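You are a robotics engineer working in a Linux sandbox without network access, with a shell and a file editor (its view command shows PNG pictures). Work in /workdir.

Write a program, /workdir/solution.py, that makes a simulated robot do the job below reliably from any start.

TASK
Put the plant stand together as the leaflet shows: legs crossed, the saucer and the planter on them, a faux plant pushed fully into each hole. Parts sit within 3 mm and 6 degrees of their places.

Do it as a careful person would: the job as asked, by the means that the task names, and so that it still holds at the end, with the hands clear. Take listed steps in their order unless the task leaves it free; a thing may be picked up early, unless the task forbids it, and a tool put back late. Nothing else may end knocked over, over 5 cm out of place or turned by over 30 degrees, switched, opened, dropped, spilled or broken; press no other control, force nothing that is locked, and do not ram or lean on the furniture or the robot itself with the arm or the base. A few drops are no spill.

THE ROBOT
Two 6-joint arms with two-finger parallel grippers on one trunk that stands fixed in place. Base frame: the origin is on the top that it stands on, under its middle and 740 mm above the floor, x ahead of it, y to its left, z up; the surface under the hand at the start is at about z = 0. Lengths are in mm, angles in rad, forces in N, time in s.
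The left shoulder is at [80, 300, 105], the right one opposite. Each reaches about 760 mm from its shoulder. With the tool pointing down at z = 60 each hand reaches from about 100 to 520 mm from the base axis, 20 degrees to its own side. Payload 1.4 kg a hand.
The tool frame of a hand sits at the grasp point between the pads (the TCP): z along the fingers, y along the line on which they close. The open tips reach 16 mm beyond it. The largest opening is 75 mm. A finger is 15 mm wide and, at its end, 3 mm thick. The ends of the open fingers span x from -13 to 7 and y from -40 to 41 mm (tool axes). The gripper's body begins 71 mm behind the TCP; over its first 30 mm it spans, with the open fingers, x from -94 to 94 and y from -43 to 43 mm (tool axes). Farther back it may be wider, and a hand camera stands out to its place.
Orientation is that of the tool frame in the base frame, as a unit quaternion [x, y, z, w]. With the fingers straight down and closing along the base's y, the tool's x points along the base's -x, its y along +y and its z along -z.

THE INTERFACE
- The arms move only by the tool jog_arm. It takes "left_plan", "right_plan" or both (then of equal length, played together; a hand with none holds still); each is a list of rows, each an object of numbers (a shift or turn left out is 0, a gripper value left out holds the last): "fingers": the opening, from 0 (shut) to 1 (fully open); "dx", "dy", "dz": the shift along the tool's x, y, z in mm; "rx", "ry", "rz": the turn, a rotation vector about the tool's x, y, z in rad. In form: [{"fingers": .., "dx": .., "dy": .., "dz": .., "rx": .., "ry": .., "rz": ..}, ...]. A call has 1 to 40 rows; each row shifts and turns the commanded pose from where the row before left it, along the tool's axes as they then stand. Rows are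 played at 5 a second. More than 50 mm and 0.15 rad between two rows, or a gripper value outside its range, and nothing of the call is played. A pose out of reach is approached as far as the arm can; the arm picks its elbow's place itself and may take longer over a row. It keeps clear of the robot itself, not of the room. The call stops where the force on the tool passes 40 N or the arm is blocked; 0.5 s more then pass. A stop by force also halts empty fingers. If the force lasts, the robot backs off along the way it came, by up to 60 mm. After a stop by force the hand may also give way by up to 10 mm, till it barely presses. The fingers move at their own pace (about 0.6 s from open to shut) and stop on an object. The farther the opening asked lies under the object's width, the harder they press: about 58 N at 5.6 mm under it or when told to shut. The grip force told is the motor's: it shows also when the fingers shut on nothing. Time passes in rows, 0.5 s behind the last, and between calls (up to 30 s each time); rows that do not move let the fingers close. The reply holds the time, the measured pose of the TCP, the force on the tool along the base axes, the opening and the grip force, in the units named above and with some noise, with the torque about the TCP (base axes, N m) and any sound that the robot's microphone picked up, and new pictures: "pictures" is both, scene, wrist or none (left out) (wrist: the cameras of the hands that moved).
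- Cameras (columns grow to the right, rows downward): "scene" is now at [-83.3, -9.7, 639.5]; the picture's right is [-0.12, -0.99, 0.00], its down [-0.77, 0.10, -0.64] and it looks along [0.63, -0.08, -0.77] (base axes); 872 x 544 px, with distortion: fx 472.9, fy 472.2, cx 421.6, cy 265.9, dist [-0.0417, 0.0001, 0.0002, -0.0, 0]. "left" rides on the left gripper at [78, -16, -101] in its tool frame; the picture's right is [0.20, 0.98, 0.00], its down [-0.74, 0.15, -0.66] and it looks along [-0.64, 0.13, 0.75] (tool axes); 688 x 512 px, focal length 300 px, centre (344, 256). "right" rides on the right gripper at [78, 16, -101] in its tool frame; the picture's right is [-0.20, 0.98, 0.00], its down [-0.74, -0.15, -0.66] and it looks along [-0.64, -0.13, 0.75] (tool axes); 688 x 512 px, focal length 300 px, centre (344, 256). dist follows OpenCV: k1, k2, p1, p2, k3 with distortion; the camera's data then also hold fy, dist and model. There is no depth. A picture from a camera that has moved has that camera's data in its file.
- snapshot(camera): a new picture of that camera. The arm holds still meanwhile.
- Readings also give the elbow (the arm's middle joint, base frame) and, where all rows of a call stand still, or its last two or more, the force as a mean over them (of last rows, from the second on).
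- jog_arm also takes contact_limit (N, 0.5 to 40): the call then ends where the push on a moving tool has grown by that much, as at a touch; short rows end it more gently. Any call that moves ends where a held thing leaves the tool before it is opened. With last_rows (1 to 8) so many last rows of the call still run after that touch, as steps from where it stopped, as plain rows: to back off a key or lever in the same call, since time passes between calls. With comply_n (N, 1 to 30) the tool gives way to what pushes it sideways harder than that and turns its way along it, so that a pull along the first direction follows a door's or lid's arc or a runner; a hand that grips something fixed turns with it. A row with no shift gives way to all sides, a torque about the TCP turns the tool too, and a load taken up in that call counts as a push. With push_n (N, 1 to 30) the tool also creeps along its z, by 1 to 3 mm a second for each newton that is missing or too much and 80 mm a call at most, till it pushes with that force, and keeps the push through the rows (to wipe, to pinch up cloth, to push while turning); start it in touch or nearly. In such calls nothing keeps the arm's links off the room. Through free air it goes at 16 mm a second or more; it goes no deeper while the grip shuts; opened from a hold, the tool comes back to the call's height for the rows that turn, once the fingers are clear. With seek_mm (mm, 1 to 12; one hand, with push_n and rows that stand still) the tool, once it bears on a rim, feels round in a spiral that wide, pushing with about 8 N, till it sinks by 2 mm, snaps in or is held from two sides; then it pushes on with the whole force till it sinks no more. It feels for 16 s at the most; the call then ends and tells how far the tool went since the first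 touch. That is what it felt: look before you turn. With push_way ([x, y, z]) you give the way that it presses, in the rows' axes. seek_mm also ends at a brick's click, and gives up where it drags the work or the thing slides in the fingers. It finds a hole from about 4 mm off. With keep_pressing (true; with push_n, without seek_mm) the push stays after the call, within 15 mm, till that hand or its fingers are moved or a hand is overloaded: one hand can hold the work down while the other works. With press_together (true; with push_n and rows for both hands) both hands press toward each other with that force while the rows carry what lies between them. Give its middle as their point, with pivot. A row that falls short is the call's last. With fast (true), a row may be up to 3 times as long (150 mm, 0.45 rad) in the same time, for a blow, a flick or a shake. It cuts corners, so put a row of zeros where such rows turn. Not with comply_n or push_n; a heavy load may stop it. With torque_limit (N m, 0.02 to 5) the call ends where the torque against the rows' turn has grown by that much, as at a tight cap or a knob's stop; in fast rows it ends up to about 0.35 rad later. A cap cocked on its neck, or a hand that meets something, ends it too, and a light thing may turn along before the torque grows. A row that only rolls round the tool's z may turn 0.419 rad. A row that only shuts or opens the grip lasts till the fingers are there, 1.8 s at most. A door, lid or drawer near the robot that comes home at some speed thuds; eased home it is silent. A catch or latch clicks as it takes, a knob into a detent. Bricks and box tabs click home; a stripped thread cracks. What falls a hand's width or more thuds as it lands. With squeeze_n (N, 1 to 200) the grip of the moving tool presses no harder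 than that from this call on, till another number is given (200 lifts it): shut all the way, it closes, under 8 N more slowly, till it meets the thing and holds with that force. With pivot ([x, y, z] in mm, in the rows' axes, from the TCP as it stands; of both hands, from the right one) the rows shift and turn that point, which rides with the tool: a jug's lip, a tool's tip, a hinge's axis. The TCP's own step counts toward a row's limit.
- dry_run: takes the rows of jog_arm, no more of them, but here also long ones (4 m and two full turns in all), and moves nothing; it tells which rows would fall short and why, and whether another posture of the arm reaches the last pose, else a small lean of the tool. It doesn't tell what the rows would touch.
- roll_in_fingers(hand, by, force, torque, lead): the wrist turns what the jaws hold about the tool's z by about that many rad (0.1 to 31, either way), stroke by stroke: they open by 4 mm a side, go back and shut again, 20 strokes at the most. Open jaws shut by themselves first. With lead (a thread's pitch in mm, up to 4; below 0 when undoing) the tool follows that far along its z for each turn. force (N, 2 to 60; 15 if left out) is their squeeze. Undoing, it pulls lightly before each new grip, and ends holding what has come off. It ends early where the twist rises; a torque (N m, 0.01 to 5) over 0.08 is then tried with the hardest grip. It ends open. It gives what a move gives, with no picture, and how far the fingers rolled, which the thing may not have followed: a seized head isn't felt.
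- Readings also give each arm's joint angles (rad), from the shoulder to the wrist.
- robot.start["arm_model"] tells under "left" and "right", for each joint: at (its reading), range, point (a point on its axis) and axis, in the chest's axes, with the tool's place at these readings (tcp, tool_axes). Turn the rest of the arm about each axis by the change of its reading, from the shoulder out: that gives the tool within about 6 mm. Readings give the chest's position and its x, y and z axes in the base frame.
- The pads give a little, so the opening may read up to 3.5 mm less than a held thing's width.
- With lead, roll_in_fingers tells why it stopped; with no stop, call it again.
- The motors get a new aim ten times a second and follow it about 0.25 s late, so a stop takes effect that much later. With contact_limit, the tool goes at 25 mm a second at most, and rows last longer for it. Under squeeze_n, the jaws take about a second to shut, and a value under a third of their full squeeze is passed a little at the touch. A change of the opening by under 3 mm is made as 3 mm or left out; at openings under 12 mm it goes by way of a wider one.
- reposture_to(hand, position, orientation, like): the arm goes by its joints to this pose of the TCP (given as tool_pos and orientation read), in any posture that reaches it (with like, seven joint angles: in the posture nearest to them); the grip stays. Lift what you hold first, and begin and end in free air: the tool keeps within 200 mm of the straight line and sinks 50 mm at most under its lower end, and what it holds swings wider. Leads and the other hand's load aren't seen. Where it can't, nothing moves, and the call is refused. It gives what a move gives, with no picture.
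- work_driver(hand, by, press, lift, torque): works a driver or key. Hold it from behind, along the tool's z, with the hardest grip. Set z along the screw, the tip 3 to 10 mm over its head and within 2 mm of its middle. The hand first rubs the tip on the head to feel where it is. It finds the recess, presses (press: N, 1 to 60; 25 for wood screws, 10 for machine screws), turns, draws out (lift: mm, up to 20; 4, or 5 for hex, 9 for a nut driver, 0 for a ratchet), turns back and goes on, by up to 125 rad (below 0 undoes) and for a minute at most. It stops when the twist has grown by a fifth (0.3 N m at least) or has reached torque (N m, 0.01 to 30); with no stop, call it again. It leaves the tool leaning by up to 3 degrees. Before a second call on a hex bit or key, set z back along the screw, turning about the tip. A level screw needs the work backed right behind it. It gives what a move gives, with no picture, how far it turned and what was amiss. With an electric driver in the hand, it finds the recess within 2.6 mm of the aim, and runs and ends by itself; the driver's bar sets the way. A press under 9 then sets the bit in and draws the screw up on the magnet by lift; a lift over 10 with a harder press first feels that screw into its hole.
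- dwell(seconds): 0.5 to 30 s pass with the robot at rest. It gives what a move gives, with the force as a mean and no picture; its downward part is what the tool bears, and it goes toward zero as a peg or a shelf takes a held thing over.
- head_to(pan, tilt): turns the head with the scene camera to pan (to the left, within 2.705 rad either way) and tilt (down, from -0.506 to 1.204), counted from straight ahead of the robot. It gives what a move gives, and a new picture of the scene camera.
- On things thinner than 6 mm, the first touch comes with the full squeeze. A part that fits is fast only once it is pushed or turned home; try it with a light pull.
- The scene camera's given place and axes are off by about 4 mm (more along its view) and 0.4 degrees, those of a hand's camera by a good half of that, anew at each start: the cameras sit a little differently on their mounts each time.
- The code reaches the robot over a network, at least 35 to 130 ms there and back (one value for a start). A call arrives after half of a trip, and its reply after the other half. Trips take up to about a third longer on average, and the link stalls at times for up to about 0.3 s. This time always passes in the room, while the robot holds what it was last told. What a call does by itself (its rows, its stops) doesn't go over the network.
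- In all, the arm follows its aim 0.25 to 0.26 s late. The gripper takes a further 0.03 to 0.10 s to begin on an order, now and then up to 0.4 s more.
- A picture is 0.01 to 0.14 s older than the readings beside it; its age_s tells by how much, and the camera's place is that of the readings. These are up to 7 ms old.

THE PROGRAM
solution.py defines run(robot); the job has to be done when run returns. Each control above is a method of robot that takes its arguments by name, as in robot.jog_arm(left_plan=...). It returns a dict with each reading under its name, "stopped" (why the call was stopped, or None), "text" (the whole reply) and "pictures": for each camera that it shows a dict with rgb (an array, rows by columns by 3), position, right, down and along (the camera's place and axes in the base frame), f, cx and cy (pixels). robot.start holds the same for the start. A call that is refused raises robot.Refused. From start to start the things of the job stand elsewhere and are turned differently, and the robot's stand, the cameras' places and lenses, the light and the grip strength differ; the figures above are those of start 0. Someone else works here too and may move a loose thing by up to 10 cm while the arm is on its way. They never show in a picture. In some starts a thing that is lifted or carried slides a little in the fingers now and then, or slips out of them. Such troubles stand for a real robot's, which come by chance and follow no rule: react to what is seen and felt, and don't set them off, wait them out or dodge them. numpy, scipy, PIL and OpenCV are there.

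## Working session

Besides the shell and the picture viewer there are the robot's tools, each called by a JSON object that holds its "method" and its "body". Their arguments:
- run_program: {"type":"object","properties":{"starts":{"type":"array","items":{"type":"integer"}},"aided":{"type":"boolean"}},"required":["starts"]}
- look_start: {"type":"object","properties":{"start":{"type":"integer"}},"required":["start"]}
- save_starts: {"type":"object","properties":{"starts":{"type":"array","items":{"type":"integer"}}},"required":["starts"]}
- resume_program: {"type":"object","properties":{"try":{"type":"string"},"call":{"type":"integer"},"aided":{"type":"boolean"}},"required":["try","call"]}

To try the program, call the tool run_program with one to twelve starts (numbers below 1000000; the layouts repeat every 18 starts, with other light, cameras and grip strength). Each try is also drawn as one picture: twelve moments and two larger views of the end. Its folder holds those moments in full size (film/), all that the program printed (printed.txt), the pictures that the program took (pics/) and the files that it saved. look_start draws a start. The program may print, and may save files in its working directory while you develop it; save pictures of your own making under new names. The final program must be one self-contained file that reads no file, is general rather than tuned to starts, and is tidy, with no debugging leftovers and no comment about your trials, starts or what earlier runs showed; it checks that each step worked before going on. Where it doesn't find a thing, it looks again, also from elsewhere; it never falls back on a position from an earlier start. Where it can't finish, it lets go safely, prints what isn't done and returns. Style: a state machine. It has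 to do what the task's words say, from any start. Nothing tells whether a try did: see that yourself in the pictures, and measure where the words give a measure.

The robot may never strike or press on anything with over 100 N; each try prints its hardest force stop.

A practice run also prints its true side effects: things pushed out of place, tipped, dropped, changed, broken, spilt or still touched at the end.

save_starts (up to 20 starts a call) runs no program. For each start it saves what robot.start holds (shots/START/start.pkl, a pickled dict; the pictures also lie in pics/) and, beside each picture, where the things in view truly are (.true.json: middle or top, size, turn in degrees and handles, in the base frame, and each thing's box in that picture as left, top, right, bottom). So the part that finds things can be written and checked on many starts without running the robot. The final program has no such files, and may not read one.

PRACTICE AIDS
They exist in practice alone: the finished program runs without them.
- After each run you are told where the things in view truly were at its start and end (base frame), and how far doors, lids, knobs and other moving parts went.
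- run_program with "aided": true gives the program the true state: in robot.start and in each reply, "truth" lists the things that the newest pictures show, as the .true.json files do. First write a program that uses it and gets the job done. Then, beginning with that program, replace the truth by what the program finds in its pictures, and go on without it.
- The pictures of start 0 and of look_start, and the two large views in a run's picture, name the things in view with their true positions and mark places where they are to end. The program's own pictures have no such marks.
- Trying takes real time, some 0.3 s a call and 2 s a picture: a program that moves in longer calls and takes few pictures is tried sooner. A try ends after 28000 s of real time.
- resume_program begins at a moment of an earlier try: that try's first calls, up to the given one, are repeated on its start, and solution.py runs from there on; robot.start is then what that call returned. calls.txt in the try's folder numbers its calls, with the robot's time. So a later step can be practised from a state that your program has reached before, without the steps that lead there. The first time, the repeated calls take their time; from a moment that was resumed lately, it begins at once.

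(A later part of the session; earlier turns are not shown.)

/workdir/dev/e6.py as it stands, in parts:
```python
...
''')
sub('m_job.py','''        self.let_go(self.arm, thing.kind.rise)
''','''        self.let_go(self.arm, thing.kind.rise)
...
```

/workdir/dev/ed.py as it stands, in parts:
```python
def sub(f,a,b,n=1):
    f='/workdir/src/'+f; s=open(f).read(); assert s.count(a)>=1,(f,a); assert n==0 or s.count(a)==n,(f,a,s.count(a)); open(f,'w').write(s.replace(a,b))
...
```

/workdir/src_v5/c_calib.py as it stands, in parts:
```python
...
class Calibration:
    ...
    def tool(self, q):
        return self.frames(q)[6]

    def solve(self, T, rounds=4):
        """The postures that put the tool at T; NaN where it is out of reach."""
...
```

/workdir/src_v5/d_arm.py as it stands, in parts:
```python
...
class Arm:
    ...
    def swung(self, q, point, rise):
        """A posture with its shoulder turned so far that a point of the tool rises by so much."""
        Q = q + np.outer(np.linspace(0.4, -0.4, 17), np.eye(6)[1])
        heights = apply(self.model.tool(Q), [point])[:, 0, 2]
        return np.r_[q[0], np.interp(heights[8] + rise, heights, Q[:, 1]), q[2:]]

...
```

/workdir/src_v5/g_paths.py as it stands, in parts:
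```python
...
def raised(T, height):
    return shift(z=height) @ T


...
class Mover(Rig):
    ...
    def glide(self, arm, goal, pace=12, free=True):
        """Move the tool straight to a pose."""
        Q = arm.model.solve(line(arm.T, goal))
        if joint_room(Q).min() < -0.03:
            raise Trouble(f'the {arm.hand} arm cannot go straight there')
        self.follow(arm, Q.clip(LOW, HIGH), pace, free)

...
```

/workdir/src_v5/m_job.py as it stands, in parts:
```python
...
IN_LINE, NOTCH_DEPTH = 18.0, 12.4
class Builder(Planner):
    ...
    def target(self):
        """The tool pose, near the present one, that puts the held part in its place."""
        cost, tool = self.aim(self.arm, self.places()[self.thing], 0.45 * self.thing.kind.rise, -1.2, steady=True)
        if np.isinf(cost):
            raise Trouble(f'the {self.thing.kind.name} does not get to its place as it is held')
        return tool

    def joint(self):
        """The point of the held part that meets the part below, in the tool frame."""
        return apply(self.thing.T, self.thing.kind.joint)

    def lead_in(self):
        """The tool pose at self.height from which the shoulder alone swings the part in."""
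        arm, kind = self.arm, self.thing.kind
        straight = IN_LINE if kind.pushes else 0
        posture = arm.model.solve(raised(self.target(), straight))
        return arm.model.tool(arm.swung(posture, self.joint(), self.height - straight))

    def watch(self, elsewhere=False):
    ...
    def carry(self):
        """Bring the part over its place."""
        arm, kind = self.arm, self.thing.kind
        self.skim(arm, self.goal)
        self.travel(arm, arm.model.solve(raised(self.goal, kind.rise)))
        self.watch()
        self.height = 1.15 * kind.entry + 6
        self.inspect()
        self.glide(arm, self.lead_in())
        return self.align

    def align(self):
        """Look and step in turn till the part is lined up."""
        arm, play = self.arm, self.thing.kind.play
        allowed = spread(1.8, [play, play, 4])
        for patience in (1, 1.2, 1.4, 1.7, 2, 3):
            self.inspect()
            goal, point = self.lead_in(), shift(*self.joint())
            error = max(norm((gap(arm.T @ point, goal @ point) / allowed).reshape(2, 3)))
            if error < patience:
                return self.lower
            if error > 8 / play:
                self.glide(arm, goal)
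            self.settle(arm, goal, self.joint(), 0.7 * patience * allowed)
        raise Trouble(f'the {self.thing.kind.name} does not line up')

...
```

```bash
cd /workdir/dev; cat ../src/d_arm.py; cat build.sh
```

```text
# ---------------------------------------------------------------- arms
# Friction gives each joint a dead band. A joint is moved by commanding it past the band's edge
# and is then left with its command in the band's middle. For a small step the command only
# flicks past the edge, as a joint that is dragged breaks loose with a jump.

FRICTION = np.array([0.65, 1.15, 1.1, 1.3, 1.15, 0.85]) * DEG
STIFFNESS = np.array([80e3, 80e3, 80e3, 10e3, 10e3, 10e3])
SUBSETS = (np.arange(1, 64)[:, None] >> np.arange(6)) & 1
OPENING, EMPTY = 75.0, 1.2


class Trouble(Exception):
    """A step that didn't work out."""


class Arm:
    """One arm: its readings, its command and what is known of its joints' dead bands."""

    def __init__(self, hand, base, reply):
        self.hand = hand
        self.model = Calibration(hand, base)
        self.bias, self.band = np.zeros(6), FRICTION.copy()
        self.sent = None
        self.adrift = True
        self.held = None
        self.take(reply)

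    def take(self, reply):
        value = lambda key: reply[f'{self.hand}_{key}']
        T = from_quaternion(value('orientation'), value('tool_pos'))
        self.read = inverse_kinematics(inv(arm_root(self.hand)) @ T)
        self.width = value('width')
        if self.sent is None:
            self.sent = self.read.copy()

    @property
    def q(self):
        return self.model.posture(self.read, self.sent)

    @property
    def T(self):
        return self.model.tool(self.q)

    def jacobian(self, point):
        frames = self.model.frames(self.q)
        axes = np.array([F[:3, axis] for F, axis in zip(frames, AXES)])
        return np.c_[axes, np.cross(axes, [apply(frames[6], point) - F[:3, 3] for F in frames[:6]])].T

    def swung(self, q, point, rise):
        """A posture with its shoulder turned so far that a point of the tool rises by so much."""
        Q = q + np.outer(np.linspace(0.4, -0.4, 17), np.eye(6)[1])
        heights = apply(self.model.tool(Q), [point])[:, 0, 2]
        return np.r_[q[0], np.interp(heights[8] + rise, heights, Q[:, 1]), q[2:]]

    def drag(self, path, pace):
        """Commands that drag the joints along a path of postures, and the way each goes last."""
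        commands, way, last = [self.sent], np.zeros(6), self.q
        for q in path:
            way = np.where(abs(q - last) > 0.15 * DEG, np.sign(q - last), way)
            lead = self.bias + 0.85 * way * self.band
            commands += [last + lead, q + lead] if norm(q - last) > 0.1 else [q + lead]
            last = q
        return rows_through([*commands, commands[-1], commands[-1], last + self.bias], pace), way

    def best_step(self, goal, point, allowed):
        """The joint step toward a goal that does best, given that each moved joint scatters."""
        local = pose(None, point)
        J, error = self.jacobian(point) / allowed[:, None], gap(self.T @ local, goal @ local) / allowed
        K = J * SUBSETS[:, None]
        KT = np.swapaxes(K, 1, 2)
        steps = np.linalg.solve(KT @ K + np.eye(6) / (3 * DEG)**2, KT @ error[:, None])[..., 0]
        scatter = np.minimum(0.06 * DEG + 0.25 * abs(steps), 0.2 * DEG) * SUBSETS
        return steps[np.argmin(norm(error - steps @ J.T)**2 + scatter**2 @ norm(J.T)**2)]

    def flick(self, step):
        """Commands that move the joints by a small step, and the share of it that each passes on."""
        small = abs(step) < 0.35 * DEG
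        share = np.where(small, 0.35, 0.85)
        middle = self.q + self.bias + step
        peak = self.q + self.bias + np.sign(step) * self.band + step / share
        rows = [peak, middle] if small.all() else [peak] + [np.where(small, middle, peak)] * 2 + [middle]
        return rows_through([self.sent, *rows], 45), share

    def learn(self, way, shortfall):
        """Shift the dead bands' edges by what the joints fell short in the way they went."""
        shortfall = np.clip(shortfall, -0.6 * DEG, 0.6 * DEG) * abs(way)
        self.bias = np.clip(self.bias + 0.25 * way * shortfall, -3 * DEG, 3 * DEG)
        self.band = np.clip(self.band + 0.3 * shortfall, 0.5 * FRICTION, 2 * FRICTION)


def rows_through(commands, pace):
    """Joint commands filled in, so that the tool goes about pace mm a row at the most."""
    commands, rows = np.clip(commands, LOW, HIGH), []
    for a, b in zip(commands, commands[1:]):
        T = chain(np.linspace(a, b, 9))[6]
        moves = np.array([gap(A, B) for A, B in zip(T, T[1:])])
        count = 8 * max(norm(moves[:, 3:]).max(), 320 * norm(moves[:, :3]).max()) / pace
        rows += list(np.linspace(a, b, int(count) + 2)[1:])
    return rows


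class Rig:
    """Both arms and the three cameras, in the board's frame."""

    def __init__(self, robot, base, reply):
        self.robot, self.base, self.reply = robot, base, reply
        self.arms = [Arm(hand, base, reply) for hand in SIDE]

    def take(self, reply):
        self.reply = reply
        for arm in self.arms:
            arm.take(reply)

    def play(self, arm, commands, rest=0, first=(), **options):
        """Send an arm a list of joint commands, then some rows of rest."""
        T = chain(np.array([arm.sent, *commands]))[6]
        steps = [gap(np.eye(4), step).tolist() for step in inv(T[:-1]) @ T[1:]]
        plan = [dict(zip(('rx', 'ry', 'rz', 'dx', 'dy', 'dz'), step)) for step in steps]
        plan += [{} for _ in range(rest)]
        plan[0].update(first)
        for k in range(0, len(plan), 40):
            self.take(self.robot.jog_arm(**{f'{arm.hand}_plan': plan[k:k + 40]}, **options))
            if self.reply['stopped'] or 'out of reach' in self.reply['text']:
                arm.sent, arm.adrift = arm.read.copy(), True
                raise Trouble(f'the {arm.hand} arm was stopped: {self.reply["stopped"] or "out of reach"}')
        arm.sent = [arm.sent, *commands][-1]

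    def anchor(self, arm):
        """Give the arm its own pose as an absolute command, so that the command is known."""
        arm.sent = np.clip(arm.read, LOW + 0.01, HIGH - 0.01)
        T = arm_root(arm.hand) @ chain(arm.sent)[6]
        v = rotvec(T[:3, :3])
        quaternion = np.r_[unit(v) * np.sin(norm(v) / 2), np.cos(norm(v) / 2)]
        self.take(self.robot.reposture_to(hand=arm.hand, position=T[:3, 3].tolist(),
                                          orientation=quaternion.tolist()))
        arm.adrift = False

    def follow(self, arm, path, pace, free=True):
        """Move along a path of postures. free: nothing is touched, so the arm can learn from it."""
        rows, way = arm.drag(path, pace)
        self.play(arm, rows)
        if free:
            arm.learn(way, (path[-1] - arm.q) * way)

    def swing(self, arm, point, rise, free=True):
        """Raise or lower a point of the tool by the shoulder alone: friction keeps the rest as it is."""
        self.follow(arm, [arm.swung(arm.q, point, rise)], 6, free)

    def bear(self, arm, posture, point, force):
        """Strain the joints from a posture so far that a point of the tool exerts a force."""
        torque = force @ arm.jacobian(point)[3:]
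        self.play(arm, rows_through([arm.sent, posture + arm.bias + torque / STIFFNESS], 10), 1)

    def press(self, arm, point, force):
        """Press down with a point of the tool, and slacken again."""
        for share in (0.5, 1, 1, 0):
            self.bear(arm, arm.q, point, -force * share * Z)

    def shove(self, arm, point, offset):
        """Shift a point of the tool against friction, pushing a little harder each time, and slacken again."""
        posture, goal, force = arm.q, apply(arm.T, point) + offset, 0.7 * unit(offset)
        for _ in range(16):
            left = (goal - apply(arm.T, point)) * LEVEL
            if left @ offset < 0:
                break
            force = force + 0.25 * unit(left)
            self.bear(arm, posture, point, force)
        self.bear(arm, arm.q, point, 0 * force)

    def settle(self, arm, goal, point=np.zeros(3), allowed=spread(1, 1), tries=8):
        """Step till a point of the tool is as near its goal as allowed. Returns the error."""
        local = pose(None, point)
        for left in range(tries, -1, -1):
            error = gap(arm.T @ local, goal @ local)
            if not left or max(norm((error / allowed).reshape(2, 3))) < 1:
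                return error
            before, step = arm.q, arm.best_step(goal, point, allowed)
            rows, share = arm.flick(step)
            self.play(arm, rows)
            arm.learn(np.sign(step), (step - (arm.q - before)) * np.sign(step) / share)

    def grip(self, arm, width, force=200):
        self.play(arm, [], 8, {'fingers': float(np.clip(width / OPENING, 0, 1))}, squeeze_n=force)


#!/bin/bash
cd /workdir/src; for f in [a-x]_*.py; do python3 -c "import sys; print(open('$f').read().rstrip()+'\n\n')"; done > /workdir/solution.py; cat ${1:-z_run.py} >> /workdir/solution.py
```

```bash
cd /workdir/dev; export OMP_NUM_THREADS=1 OPENBLAS_NUM_THREADS=1; python - <<'E'
from ed import *
sub('m_job.py','''    def lead_in(self):
        """The tool pose at self.height from which the shoulder alone swings the part in."""
        arm, kind = self.arm, self.thing.kind
        straight = IN_LINE if kind.pushes else 0
        posture = arm.model.solve(raised(self.target(), straight))
        return arm.model.tool(arm.swung(posture, self.joint(), self.height - straight))
''','''    def lead_in(self, height):
        """The tool pose at a height above the part's place from which the shoulder alone swings it in."""
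        arm, kind = self.arm, self.thing.kind
        straight = IN_LINE if kind.pushes else 0
        posture = arm.model.solve(raised(self.target(), straight))
        return arm.model.tool(arm.swung(posture, self.joint(), height - straight))
''')
sub('m_job.py','''        """Bring the part over its place."""''','''        """Bring the part over its place, a little high at first, as the arm sags under it."""''')
sub('m_job.py','self.glide(arm, self.lead_in())','self.glide(arm, self.lead_in(self.height + 7))')
sub('m_job.py','goal, point = self.lead_in(), shift','goal, point = self.lead_in(self.height), shift')
E
grep -n "lead_in" ../src/*.py *.py; cat logrun.py; cat ed.py
```

```text
../src/m_job.py:187:    def lead_in(self, height):
../src/m_job.py:219:        self.glide(arm, self.lead_in(self.height + 7))
../src/m_job.py:228:            goal, point = self.lead_in(self.height), shift(*self.joint())
import pickle,time,traceback
np.set_printoptions(precision=1,suppress=True,linewidth=170)
SOLIDS=[s for _,s in LIMBS]+[s for s,_ in hand_bodies('left',10)]
def pack(v): return dict(camera=v.camera,rgb=v.rgb,T=v.T,f=v.f,c=v.c,k=v.k,doubt=v.doubt,robot=[(SOLIDS.index(s),T) for s,T in v.robot])
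KINDS={'notched leg frame':(NOTCHED,62.5),'crossing leg frame':(CROSSING,62.5),'gilt saucer':(SAUCER,8),'white planter':(PLANTER,41),'faux cactus':(CACTUS,49),'faux succulent':(SUCCULENT,28.5)}
HALF={k:h for k,h in KINDS.values()}
OUT=open('log.txt','w')
def say(*a): print(*a,file=OUT,flush=True)
class Spy:
    def __init__(s,r): s.r=r; s.start=r.start; s.Refused=r.Refused; s.truth={}; s.mat=None; s.clock=0; s.n=0
    def __getattr__(s,name):
        def call(**k):
            r=getattr(s.r,name)(**k); s.n+=1; s.clock=r.get('clock',s.clock)
            if r.get('stopped') or 'out of reach' in r['text'] or 'sound' in r['text'].lower() or 'heard' in r['text'].lower(): say('   REPLY',s.n,[l for l in r['text'].split('\n') if not l.startswith(('left_','right_','chest','head'))])
            T=r.get('truth')
            if T and r.get('pictures'):
                T=T['things'] if isinstance(T,dict) else T
                for t in T:
                    if 'board' in t['name']: s.mat=np.r_[t['centre'][:2],6]
                s.truth=(s.truth if name=='snapshot' and s.prev=='pic' else [])+[t for t in T if t['name'] in KINDS]
            s.prev='pic' if r.get('pictures') and name!='snapshot' else ''
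            return r
        return call
class Logged(Builder):
    count=0
    def true(s,t):
        if s.robot.mat is None or t.T is None: return ''
        c=apply(s.where(t),[0,0,HALF[t.kind]]); c2=[u for u in s.robot.truth if KINDS[u['name']][0] is t.kind]
        if not c2: return ''
        u=min(c2,key=lambda u:norm(u['centre']-s.robot.mat-c)); d=c-(u['centre']-s.robot.mat)
        return f" err{d} yaw{wrap(heading(s.where(t))-(u['yaw']+90*(t.kind is PLANTER))*DEG,2*np.pi/len(t.kind.turns))/DEG*(len(t.kind.turns)<4):.0f} t{u['tilt']}"
    def update(s,views,needed=()):
        rec=dict(views=[pack(v) for v in views],things=[(t.kind.name,None if t.T is None else s.where(t),t.done,s.holder(t) and s.holder(t).hand,t in needed) for t in s.things],tools=[a.T for a in s.arms],blues=s.blues,base=s.base,truth=s.robot.truth,mat=s.robot.mat)
        pickle.dump(rec,open(f'look{s.count:03d}.pkl','wb')); s.count+=1
        super().update(views,needed)
        say(f'  look{s.count-1} call{s.robot.n}',''.join(v.camera[0]+('' if v.doubt[3]<2 else '?') for v in views),' '.join('--' if t.T is None else f'{t.match*100:.0f}' for t in s.things),
            ' | '.join(f'{t.kind.name[:4]} {apply(s.where(t),[0,0,HALF[t.kind]])} t{tilt(s.where(t))/DEG:.1f}{s.true(t)}' for t in needed if t.T is not None))
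    def locate(s,views):
        pickle.dump(dict(views=[pack(v) for v in views],blues=s.blues,base=s.base),open(f'search{s.count:03d}.pkl','wb'))
        lost=s.lost(); super().locate(views)
        say('  located',' | '.join(f'{t.kind.name[:4]} '+('--' if t.T is None else f'{apply(t.T,[0,0,HALF[t.kind]])} t{tilt(t.T)/DEG:.0f}') for t in lost))
    def settle(s,arm,goal,point=np.zeros(3),allowed=spread(1,1),tries=8):
        n=s.robot.n; e0=gap(arm.T@shift(*point),goal@shift(*point))/spread(1,1); e=super().settle(arm,goal,point,allowed,tries)
        say('  settle',e0,s.robot.n-n,e/spread(1,1)); return e
    def press(s,arm,point,force):
        T=arm.T@shift(*point); super().press(arm,point,force); say('  press',force,gap(T,arm.T@shift(*point))/spread(1,1))
    def bear(s,arm,posture,point,force):
        super().bear(arm,posture,point,force); s.trace.append((norm(force),apply(arm.T,point)))
    trace=[]
    def shove(s,arm,point,offset):
        s.trace=[]; p=apply(arm.T,point); T=arm.T; super().shove(arm,point,offset)
        say('  shove',offset[:2],f'lean{np.arccos(-T[2,2])/DEG:.0f}',' '.join(f'{f:.1f}:{(q-p)@unit(offset):.1f}' for f,q in s.trace),apply(arm.T,point)-p,gap(T,arm.T)[:3]/DEG)
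    def inspect(s):
        super().inspect()
        if s.thing.kind.is_plant or s.thing.kind is PLANTER:
            tr={u['name']:np.array(u['centre'][:2]) for u in s.robot.truth} if s.robot.truth else {}
            n=list(KINDS)[:4]
            say('  offset',s.offset(s.things[3])[:2],*(('true',(tr[n[0]]+tr[n[1]])/2-tr[n[3]],'saucer',(tr[n[0]]+tr[n[1]])/2-tr[n[2]]) if all(k in tr for k in n) else ()))
def traced(name):
    def state(s):
        t=s.thing
        say(f'{name} {s.robot.clock:.0f}s call{s.robot.n}',*((t.kind.name[:4],s.arm.hand[0],f'w{s.arm.width}',s.misfit(t) if t.T is not None and name in("mesh",'lower','seat','back_off','release','choose','align') and not s.lost() else '') if t else ()))
        try: return getattr(Builder,name)(s)
        except Exception as e: say('  TROUBLE',repr(e)); raise
    state.__name__=name; return state
for name in 'start learn survey choose approach take_hold decide offer park carry align lower mesh seat centre back_off release recover finish'.split(): setattr(Logged,name,traced(name))
def run(robot):
    b=Logged(Spy(robot))
    try: b.run()
    except Exception: traceback.print_exc(); say(traceback.format_exc())
    say('END',b.robot.clock,[(t.kind.name[:4],b.misfit(t)) for t in b.things] if not b.lost() else '')
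def sub(f,a,b,n=1):
    f='/workdir/src/'+f; s=open(f).read(); assert s.count(a)>=1,(f,a); assert n==0 or s.count(a)==n,(f,a,s.count(a)); open(f,'w').write(s.replace(a,b))
def between(f,a,b,new):
    f='/workdir/src/'+f; s=open(f).read(); i=s.index(a); j=s.index(b,i) if b else len(s); open(f,'w').write(s[:i]+new+s[j:])
```

```bash
cd /workdir/dev; cat ../src/k_plans.py; cat ../src/j_eyes.py
```

```text
# ---------------------------------------------------------------- plans

HOVER = 55.0
SAUCER_HEIGHT, PLANTER_HEIGHT, STEM_LENGTH = 66.1, 69.5, 22.0
PASSING, PARKING = 4.0, 9.0
TOLERANCE = np.array([3.0, 3.0, 5.5])


class Planner(Looker):
    """Works out where the parts belong, and with which hand and hold they can get there."""

    def places(self):
        """Each thing's place, given where those under it have come to be."""
        notched, crossing, saucer, planter, *plants = self.things
        joint = lambda thing, planned: apply(thing.T, thing.kind.joint)[:2] if thing.done else planned
        axes = turn(2, wrap(heading(notched.T) + np.pi / 2, np.pi) if notched.done else 0)
        first = joint(notched, np.zeros(2))
        middle = (first + joint(crossing, first)) / 2
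        between = middle + 0.3 * (joint(saucer, middle) - middle).clip(-1.5, 1.5)
        places = {notched: turn(2, np.pi / 2), crossing: shift(*first) @ axes,
                  saucer: shift(*middle, SAUCER_HEIGHT) @ axes, planter: shift(*between, PLANTER_HEIGHT) @ axes}
        pot = PLANTER.nearest(planter.T, axes) if planter.done else places[planter]
        places.update({plant: pot @ shift(*HOLES[plant.hole] - STEM_LENGTH * Z) for plant in plants})
        return places

    def offset(self, thing):
        """The way from a thing's middle to that of its place."""
        return apply(self.places()[thing] - self.where(thing), thing.kind.middle)

    def misfit(self, thing):
        """How far a thing is from its place: on the level and in height in mm, and in degrees."""
        kind, T, offset = thing.kind, self.where(thing), self.offset(thing)
        error = gap(kind.nearest(self.places()[thing], T), T)[:3]
        return np.array([norm(offset[:2]), abs(offset[2]), norm(error[:2] if len(kind.turns) > 3 else error) / DEG])

    def engaged(self, thing):
        """Whether a thing has gone in where it belongs, even if not all the way."""
        return (self.misfit(thing) < [7, 8 if thing.kind is PLANTER else 17, 12]).all()

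    def judge(self):
        """Tell which parts are in place, from the bottom up. One that bears another is left as it is.

        The cactus also stands for the planter, which can be slid back to the middle by it at the end.
        """
        for k, thing in enumerate(self.things):
            covered = k < 3 and self.engaged(self.things[k + 1])
            if k == 0:
                fits = covered or (self.misfit(thing) < [30, 4, 15]).all() and tilt(thing.T) < 4 * DEG
            else:
                slack = min(1 + 0.4 * thing.done + 0.15 * len(thing.tries[1:]), 1.7)
                limit = np.maximum(slack * thing.kind.close, thing.done * TOLERANCE)
                fits = self.engaged(thing) and (covered or (self.misfit(thing) < limit).all())
            if thing.kind is CACTUS and all(other.done for other in self.things[:k]):
                fits = fits and norm(self.offset(self.things[3]) * LEVEL) < 1.5 + 0.4 * thing.placings
            thing.done = fits and not self.holder(thing) and self.due(thing)

    def due(self, thing):
        """Whether all that a thing rests on is in place."""
        return all(part.done for part in self.things[:min(self.things.index(thing), 4)])

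    def costs(self, arm, kind, T, grasps, openings, rise, bodies, spare=1.0):
        """The cost of each grasp, in each of the part's like turns, with the part at T.

        The hand has to come and go straight, by the vector rise, with room and reach to spare.
        What can't be done costs infinity.
        """
        tools = T @ kind.turns @ grasps[:, None]
        costs = np.where(tools[..., 2, 2] < 0.3, 0, np.inf)
        for share, opening in product((0, 1, 0.5, 0.2), np.unique(openings)):
            live = np.isfinite(costs) & (openings == opening)[:, None]
            poses, skin = shift(*share * rise) @ tools[live], hand_skin(arm.hand, opening)
            Q = arm.model.solve(poses, 3)
            cost, good = np.full(len(Q), np.inf), joint_room(Q) > 0.035 + 0.025 * spare
            good[good] = (poses[good, 2] @ np.c_[skin, np.ones(len(skin))].T).min(1) > TABLE
            room, own = (self.clearance(arm, Q[good], each, opening) for each in (bodies, kind.at(T)))
            cramp = np.exp(-joint_room(Q[good]) / 0.1) + 2 * np.exp(-room / 4) + np.exp(-own / 2)
            cramp += 3 * ramp(own, 12, 6) * (share == 1) + 2 * ramp(Q[good, 2] - LOW[2], 0.6, 0.15)
            cost[good] = np.where((room > 2 * spare) & (own > 3 * spare - 2), cramp, np.inf)
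            costs[live] = np.maximum(costs[live], cost)
        return costs

    def picks(self, thing, T, layout=(), spare=1.0, way=Z):
        """For each arm the costs of taking a thing at T, coming by a way. What was tried before costs more."""
        kind, costs = thing.kind, {}
        for arm in self.arms:
            bodies = self.obstacles(arm, (thing, self.other(arm)), layout)
            costs[arm] = self.costs(arm, kind, T, kind.grasps, kind.openings, HOVER * spare * way, bodies, spare)
        for arm, tool in thing.tries:
            apart = (T @ kind.turns @ kind.grasps[:, None] - tool) * [2, 2, 2, 0.02]
            costs[arm] += 3 * np.exp(-(apart**2).sum((2, 3)) / 2)
        return costs

    def puts(self, thing, T, layout=()):
        """For each arm the cost of setting a thing down at T with each grasp."""
        kind, costs = thing.kind, {}
        for arm in self.arms:
            bodies = self.obstacles(arm, (thing, self.other(arm)), layout)
            costs[arm] = self.costs(arm, kind, T, kind.grasps, kind.releases, kind.rise * Z, bodies).min(1) + kind.costs
        return costs

    def best_pick(self, kind, T, picks, puts):
        """The cheapest way to begin: (cost, arm, grasp number, turn number).

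        A part goes to its place directly, by way of the other hand, or is first set down elsewhere.
        """
        upward = lambda T: (T @ kind.turns @ kind.grasps[:, None])[..., 2, :]
        rests = np.concatenate([upward(kind.grounded(R)) for R in kind.rests(T)], 1)
        too_low = rests[..., 3] + (rests[..., :3] @ hand_skin('left', 20)[::3].T).min(2) < 0.7
        awkward = 3 * (kind.by_stem | np.isinf(kind.costs)) + (20 * (1 + rests[..., 2])**2 + 20 * too_low).min(1)
        parked, options = PARKING + 3 * (1 + upward(T)[..., 2]) + awkward[:, None], []
        for arm in self.arms:
            passed = np.where(kind.by_stem, PASSING + kind.costs + puts[self.other(arm)].min(), np.inf)
            total = picks[arm] + np.minimum(np.minimum(puts[arm], passed)[:, None], parked)
            options.append((total.min(), arm, *np.unravel_index(total.argmin(), total.shape)))
        return min(options, key=lambda option: option[0])

    def fetching(self, thing):
        """How best to fetch a thing, if need be with less room: (cost, way, hover, arm, grasp number, turn number)."""
        kind, due, options = thing.kind, self.due(thing), [(np.inf,)]
        puts = self.puts(thing, self.places()[thing]) if due else dict.fromkeys(self.arms, np.inf + kind.costs)
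        for spare, (k, way) in product((1, 0.65, 0.35), enumerate(kind.ways_out(thing.T))):
            poses = shift(*np.outer(way, (0, 15, 30, 45))) @ thing.T
            gaps = distance(self.parts([thing]), apply(poses, kind.skin)).min(1)
            extra = 4 * (1 - spare) + 0.3 * k + 5 * (gaps.min() < min(gaps[0], 0) - 1)
            if min(option[0] for option in options) > extra + (PASSING if due else PARKING) + 2:
                cost, *choice = self.best_pick(kind, thing.T, self.picks(thing, thing.T, (), spare, way), puts)
                options.append((cost + extra, way, HOVER * spare, *choice))
        return min(options, key=lambda option: option[0])

    def agenda(self):
        """The things that may be taken next, the likeliest first.

        These are: what is in the stand's way, what is due, and what lies close to that.
        """
        todo = [thing for thing in self.things if not thing.done]
        due = [thing for thing in todo if self.due(thing)]
        later = [thing for thing in todo if thing not in due and len(thing.tries) < 5]
        yield from (thing for thing in later if self.in_the_way(thing))
        loose = [thing for thing in due if thing.kind is SUCCULENT and not self.engaged(thing)]
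        if len(loose) == 2:
            first = self.share_holes(loose)
            due.sort(key=lambda thing: thing is not first)
        yield from (thing for thing in due if len(thing.tries) < 14)
        for thing in later:
            if distance(due[0].kind.at(due[0].T), apply(thing.T, thing.kind.skin), 100.0).min() < 90:
                yield thing

    def vacant(self, thing):
        """Whether no loose thing lies in a thing's place."""
        loose = self.parts([other for other in self.things if other.done or other is thing or self.engaged(other)])
        return distance(loose, apply(self.places()[thing], thing.kind.skin)).min() > 3

    def share_holes(self, pair):
        """Give the succulents their holes and their order so that the first is not in the second's way."""
        picks = {thing: self.picks(thing, thing.T, spare=0.7) for thing in pair}
        holes, options = {thing.hole: self.places()[thing] for thing in pair}, []
        for a, b in permutations(holes):
            puts = self.puts(pair[0], holes[a]), self.puts(pair[1], holes[b], {pair[0]: holes[a]})
            for order in permutations(pair):
                costs = [self.best_pick(SUCCULENT, thing.T, picks[thing], put)[0] for thing, put in zip(order, puts)]
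                cost = costs[0] + min(costs[1], 30)
                options.append((cost, order, (a, b)))
        _, order, numbers = min(options, key=lambda option: option[0])
        for thing, number in zip(order, numbers):
            thing.hole = number
        return order[0]

    def outlook(self, thing, T, puts):
        """The cost of bringing a thing from T to its place once all before it are in theirs."""
        layout = self.ahead(thing)
        others = [body for other in layout for body in other.kind.at(layout[other])]
        if distance(others, apply(T, thing.kind.skin)).min() < 8:
            return np.inf
        return self.best_pick(thing.kind, T, self.picks(thing, T, layout), puts)[0]

    def ahead(self, thing):
        """The places of the things that go in before a thing."""
        places = self.places()
        return {other: places[other] for other in self.things[:self.things.index(thing)]}

    def in_the_way(self, thing):
        """Whether a loose thing near the stand's place has to be moved before the stand grows."""
        if self.engaged(thing) or norm(apply(thing.T, thing.kind.skin)[:, :2]).min() > 130:
            return False
        layout = self.ahead(thing)
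        return self.outlook(thing, thing.T, self.puts(thing, self.places()[thing], layout)) > PARKING

    def aim(self, arm, goal, rise, spare, steady=False):
        """The cost and the tool pose for setting an arm's load down at a goal. steady: the hand is to turn little."""
        thing, kind = arm.held, arm.held.kind
        bodies = self.obstacles(arm, (self.other(arm),))
        costs = self.costs(arm, kind, goal, inv(thing.T)[None], kind.releases[[thing.hold]], rise * Z, bodies, spare)[0]
        tools = goal @ kind.turns @ inv(thing.T)
        costs += np.nan_to_num(norm((arm.model.solve(tools) - arm.q) * EFFORT)) / 600
        if steady:
            angles = np.array([norm(gap(arm.T, tool)[:3]) for tool in tools])
            costs += np.where(angles < 35 * DEG, 6 * angles, np.inf)
        return costs.min(), tools[costs.argmin()]

    def free_spots(self, thing, rests):
        """Yield poses at which a thing could rest, each with a cost: roomy ones first, the board's cheapest."""
        kind = thing.kind
        taken = (self.fixtures + self.parts([thing]) + self.parts([thing], self.ahead(thing))
                 + [(PLINTH, arm.model.root) for arm in self.arms])
        for k in range(4000):
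            T = shift(*self.random.uniform([-250, -380], [200, 380])) @ turn(2, self.random.uniform(-np.pi, np.pi))
            T = kind.grounded(T @ rests[k % len(rests)] @ shift(*-kind.middle))
            P = apply(T, kind.skin)
            inside = (BOARD - abs(P[:, :2])).min(1)
            cost = 0 if inside.min() > 10 else 1.5 if inside.max() < -10 else 3
            if ((not cost or k % 3 == 0 and (cost < 3 or k > 1500)) and norm(P[:, :2]).min() > 110
                    and distance(taken, P, 30.0).min() > (28 if k < 1500 else 15)):
                yield T, cost

    def parking(self, arm):
        """A tool pose that sets the held thing down on a free spot from which it goes on well."""
        thing, kind, options = arm.held, arm.held.kind, []
        puts = self.puts(thing, self.places()[thing], self.ahead(thing))
        for rests in (kind.rests(thing.last_rest), kind.lies[:1 + (kind is SUCCULENT)]):
            for T, extra in islice(self.free_spots(thing, rests), 250):
                cost, tool = self.aim(arm, T, HOVER, 0.3)
                if np.isfinite(cost):
                    options.append((extra + cost + min(self.outlook(thing, T, puts), 30), tool))
                if len(options) > 70 or len(options) > 8 and min(cost for cost, _ in options) < PASSING:
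                    break
            if options:
                return min(options, key=lambda option: option[0])[1]
        return thing.last_rest @ inv(thing.T)

    def meeting(self, giver):
        """A posture in which to hold a plant out to the other hand, with that hand's grasp and turn, if any."""
        thing, kind, taker = giver.held, giver.held.kind, self.other(giver)
        puts = self.puts(thing, self.places()[thing])[taker]
        holds = np.flatnonzero(np.isfinite(puts))
        uniform = lambda *limits: self.random.uniform(*limits, 3000)
        T = (self.base @ shift(uniform(160, 420), uniform(-200, 200), uniform(110, 280))
             @ turn(2, SIDE[taker.hand] * uniform(0.6, 2.5)) @ turn(1, uniform(0.4, 1.5))
             @ turn(2, uniform(-np.pi, np.pi)))
        Q = giver.model.solve(T @ inv(thing.T), 3)
        cost = norm((Q - giver.q) * EFFORT) / 600 + T[:, 2, 3] / 150 + 3 * np.exp(-joint_room(Q) / 0.2)
        order = np.argsort(cost)[:150]
        away = giver.model.solve(T[order] @ shift(z=-HOVER) @ inv(thing.T), 3)
        order = order[np.minimum(joint_room(Q[order]), joint_room(away)) > 0.1]
        order = order[self.room(giver, Q[order], self.obstacles(giver, (taker,))) > MARGIN + 8]
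        best = (np.inf,)
        for k in order[:40] if len(holds) else ():
            bodies = self.obstacles(taker, (thing, giver)) + arm_bodies(giver, Q[k])
            total = self.costs(taker, kind, T[k], kind.grasps[holds], kind.openings[holds], HOVER * Z, bodies)
            total += puts[holds, None] + cost[k]
            if total.min() < best[0]:
                hold, spin = np.unravel_index(total.argmin(), total.shape)
                best = total.min(), Q[k], holds[hold], spin
        return best[1:]
# ---------------------------------------------------------------- looking

# Spots on and beside the board that each hand looks at to see everything.
SIGHTS = {'left': [(70, 230), (-90, 210), (0, 100), (0, 0), (90, 20), (-80, 40), (20, -110), (40, 170)],
          'right': [(60, -200), (-130, -290), (-150, -170), (-80, -60), (0, 0), (100, -60), (-20, -240), (-110, -220)]}


def place_board(picture):
    """The robot's base in the board's frame, from a picture of the scene camera."""
    view = View('scene', picture)
    given = view.T
    view.T = inv(find_board(view)) @ given
    found = locate_on_grid(view, spread([0.4, 0.4, 1.5], [10, 10, 4]))
    if found:
        view.T = found[0]
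        view.T[:2, 3] += cell_shift([view])
    return view.T @ inv(given)


class Looker(Mover):
    """Takes pictures, tells from where, and keeps track of the things in them."""

    def __init__(self, robot, base, reply):
        super().__init__(robot, base, reply)
        self.blues = {camera: [] for camera in (*SIDE, 'scene')}

    def shoot(self, arms, scene):
        """Views from some hands, and from the head, posed as the robot's model has it."""
        pictures = {}
        if arms:
            self.take(self.robot.jog_arm(**{f'{arm.hand}_plan': [{}] for arm in arms}, pictures='wrist'))
            pictures.update(self.reply['pictures'])
        if scene:
            pictures.update(self.robot.snapshot(camera='scene')['pictures'])
        views = [View(name, pictures[name]) for name in [arm.hand for arm in arms] + ['scene'] * scene]
        for view, arm in zip(views, [*arms, None]):
            view.T = arm.T @ arm.model.mount if arm else self.base @ view.T
            view.robot = [body for other in self.arms for body in arm_bodies(other)
                          if other is not arm or body[0] is not CAMERA_CASE]
        return views

    def develop(self, views):
        """Give views their tints, which count from the board's colour as each camera sees it."""
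        for view in views:
            view.tints, view.smooth = view.colours(0.8), cv2.GaussianBlur(view.rgb, (0, 0), 0.6)
            board, blues = board_pixels(view, 5), self.blues[view.camera]
            if board.sum() > 1000 and len(blues) < 8:
                blues.append(np.median(view.tints[board], 0)[:2])
        for view in views:
            view.tints -= np.r_[np.median(self.blues[view.camera], 0), np.percentile(view.tints[::4, ::4, 2], 75)]
        return views

    def look(self, arms, scene=True):
        """Views posed by the board's grid. Each one also refines its arm's calibration."""
        views = self.shoot(arms, scene)
        for view, arm in zip(views, [*arms, None]):
            found = locate_on_grid(view, spread(1, 4) if arm else spread(0.6, 5))
            if found and arm:
                arm.model.samples.append((arm.read, arm.sent, *found))
                arm.model.fit()
                view.T = arm.T @ arm.model.mount
            elif found:
                view.T = found[0]
            view.doubt = spread(0.1, 0.7) if found else spread(0.4, 3)
        return self.develop(views)

    def tour(self, arm, spots, span=(250, 400)):
        """Bring the hand's camera to look at spots, each from another side, and yield at each."""
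        before = []
        unlike = lambda T: sum(1.5 * np.exp(-((T[:, :3, :3] - R)**2).sum((1, 2))) for R in before)
        for spot in spots:
            if self.viewpoint(arm, np.r_[spot, 15.0] + circles([(30, 0)], 5), span, (35, 80), unlike):
                before.append((arm.T @ arm.model.mount)[:3, :3])
                yield

    def calibrate(self, arm):
        """Look at the board from many postures and learn the arm from that. Returns the views."""
        model = arm.model
        shots = [(*self.shoot([arm], False), arm.read, arm.sent) for _ in self.tour(arm, SIGHTS[arm.hand])]
        model.mount = fit_mount(arm.hand, [view for view, *_ in shots])
        located, model.samples = [], []
        for view, read, sent in shots:
            view.T = model.camera(read, sent)
            found = locate_on_grid(view, spread(5, 20))
            if found:
                view.T = found[0]
                model.samples.append((read, sent, *found))
                located.append(view)
        if len(located) < 4:
            raise Trouble(f'the {arm.hand} hand does not see the board')
        model.fit(level=False)
        offsets = np.array([(T - model.camera(read, sent))[:2, 3] for read, sent, T, _ in model.samples])
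        common = np.angle(np.exp(2j * np.pi / GRID * offsets).sum(0)) * GRID / (2 * np.pi)
        for view, offset in zip(located, offsets):
            view.T[:2, 3] -= GRID * np.round((offset - common) / GRID)
        cells = cell_shift(located)
        for view in located:
            view.T[:2, 3] += cells
        model.adopt(model.x + np.r_[0, 0, 0, common + cells, np.zeros(49)])
        model.fit()
        for view, read, sent in shots:
            view.doubt = spread(0.05, 0.3)
            if view not in located:
                view.T, view.doubt = model.camera(read, sent), spread(0.4, 3)
            view.robot = [body for body in arm_bodies(arm, model.posture(read, sent)) if body[0] is not CAMERA_CASE]
            view.robot += arm_bodies(self.other(arm))
        return self.develop([view for view, *_ in shots])

    def expect(self, thing, camera):
        """The guess that a thing is about where it was, for views that are led by a camera."""
        T, arm = self.where(thing), self.holder(thing)
        if arm:
            return Guess(thing.kind, T, arm.T, spread([4, 6, 4], [3, 1, 3] if arm.hand == camera else 4))
        doubt = (spread([0.5, 0.5, 1.5], [1.5, 1.5, 0.7]) if thing.done else spread(1.2, 2) if norm(T[:2, 3]) < 45
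                 else spread([0.4, 0.4, 2], [2, 2, 0.7]) if tilt(T) < 5 * DEG else spread([1.5, 1.5, 4], [3, 3, 0.8]))
        return Guess(thing.kind, T, shift(*apply(T, thing.kind.middle)), doubt)

    def widen(self, guess, thing, views):
        """Try again for a thing that has slid or turned further than was expected."""
        others, best, held = self.fixtures + self.parts([thing]), guess, self.holder(thing)
        doubt = 2 * guess.doubt if held else np.maximum(3 * guess.doubt, spread([0, 0, 15], [12, 12, 0]))
        for angle in (0, -15, 15, -30, 30, -50, 50, -70, 70) if held else (0,):
            T = guess.pivot @ turn(1, angle * DEG) @ guess.local
            for reaches in ROUNDS:
                again = Guess(thing.kind, T, guess.pivot, doubt)
                fit_parts(views, [again], others, reaches)
                T = again.T
            best = max(best, again, key=lambda each: each.match)
            if best.match > MATCH + 0.15:
                break
        return best

    def update(self, views, needed=()):
        """Put the things' poses right by some views. A loose or needed thing that isn't there is lost."""
        known = [thing for thing in self.things if thing.T is not None]
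        guesses = [self.expect(thing, views[0].camera) for thing in known]
        fit_parts(views, guesses, self.fixtures)
        for thing, guess in zip(known, guesses):
            arm, plain = self.holder(thing), guess.visible > 40 and (len(views) > 3 or not thing.done)
            if guess.match < MATCH and (thing in needed or plain and guess.match < 0.2):
                guess = self.widen(guess, thing, views)
            thing.match, T = guess.match, guess.T
            if guess.match > FAINT:
                if thing.kind is PLANTER and not thing.done:
                    T = turn_to_holes(T, views, self.parts([thing]))
                thing.T = inv(arm.T) @ T if arm else raised(T, max((thing.kind.grounded(T) - T)[2, 3] - 2, 0))
            elif not arm and (thing in needed or plain and guess.match < 0.2):
                thing.T, thing.last_rest, thing.done = None, thing.T, False

    def observe(self, arms, *needed, strict=True):
        """Look with some hands and the head, and measure the things from the first hand.

        The needed things have to be seen. strict: no other thing may have gone missing.
        """
        views = self.look(arms)
        views[0].doubt = spread(0.001, 0.001)
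        self.update(views, needed)
        for thing in self.things if strict else needed:
            if thing.T is None or thing in needed and thing.match < FAINT:
                raise Trouble(f'the {thing.kind.name} is not where it was')

    def locate(self, views):
        """Search some views for the things that are lost: first as they would lie on the ground, then anyhow."""
        lost = self.lost()
        unlike = [thing for thing in self.things if all(thing.kind.colour != other.kind.colour for other in lost)]
        evidence = Evidence(views, self.fixtures + self.parts(unlike))
        evidence.claim(self.parts() + [(PLINTH, arm.model.root) for arm in self.arms])
        for grounded in (True, False):
            for thing in self.lost():
                guess = search(thing.kind, evidence, grounded, self.fixtures + self.parts())
                if guess:
                    thing.T = guess.T
                    evidence.claim(thing.kind.at(thing.T))
        a, b = self.things[:2]
        if a in lost and b in lost and a.T is not None and b.T is not None:
            a.T, b.T = max(permutations([a.T, b.T]), key=lambda poses: self.frames_match(views, poses))

    def frames_match(self, views, poses):
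        """How well the two leg frames, which differ only by their notches, fit at two poses."""
        guesses = [Guess(kind, T, T, spread(1, 1)) for kind, T in zip((NOTCHED, CROSSING), poses)]
        fit_parts(views, guesses, self.fixtures + self.parts(self.things[:2]), (2, 1, 0.7))
        return sum(guess.match for guess in guesses)
```

```bash
cd /workdir/dev; export OMP_NUM_THREADS=1 OPENBLAS_NUM_THREADS=1; ./build.sh; awk 'length>120' ../solution.py; time python sim.py "[1,5]" 2>&1 | tail -12; ./build.sh ../dev/logrun.py; cat r9.py; df -h /workdir | tail -1; du -sh /workdir/* 2>/dev/null | sort -h | tail -5
```

```text
The plant stand is put together.
1 cros:L 60/60 c0.1 p0.99 e1.74 | sauc:L 10/10 c0.8 p2.06 e0.84 | plan:L 20/20 c1.0 p1.18 e0.80 | succ1:L 30/30 c1.0 p0.71 e1.17 | succ2:R 40/40 c1.3 p1.95 e0.85 | cact:R 60/30 c2.1 p1.05 e0.55 7s
The plant stand is put together.
5 cact:L 90/10 c10.0 p0.80 | PARK[ 53. 140.] | cros:L 40/40 c0.1 p1.12 e1.64 | sauc:L 10/10 c0.8 p2.04 e1.26 | plan:L 20/20 c1.0 p1.07 e1.02 | succ1:R 180/13 c4.9 p1.38 | OFFER[  25. -216.  196.] t85 | succ1:L 20/66 c4.9 p0.96 e1.09 | succ2:R 50/50 c1.7 p2.06 e0.67 | cact:L 40/48 c2.0 p1.87 e1.26 13s
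import glob,re,sys,numpy as np
H={'cros':34.75,'sauc':75,'plan':70.4,'succ':31.3,'cact':31.3,'notc':34.75}; R={}
for d in sorted(glob.glob('/workdir/runs/02[6-9]_start*')+glob.glob('/workdir/runs/03*_start*')):
    try: L=[l for l in open(d+'/log.txt').read().split('\n') if l and l[0]!=' ']
    except OSError: continue
    for a,b in zip(L,L[1:]):
        if a.startswith('carry') and b.startswith('align') and '[' in b:
            v=np.array(re.search(r'\[([^\]]*)\]',b).group(1).split(),float); R.setdefault(b.split()[3]+b.split()[4],[]).append([v[0],v[1]-H[b.split()[3]]])
for k,v in sorted(R.items()):
    v=np.array(v); print(k,len(v),'dz mean %.1f sd %.1f'%(v[:,1].mean(),v[:,1].std()),np.sort(v[:,1])[:5].round(1),'level',np.sort(v[:,0])[-4:].round(1))
/dev/vda        252G   28G   54G  35% /
1.6M	/workdir/start0
12M	/workdir/pics
129M	/workdir/shots
167M	/workdir/dev
27G	/workdir/runs
real	0m21.285s
user	0m20.885s
sys	0m0.276s
```

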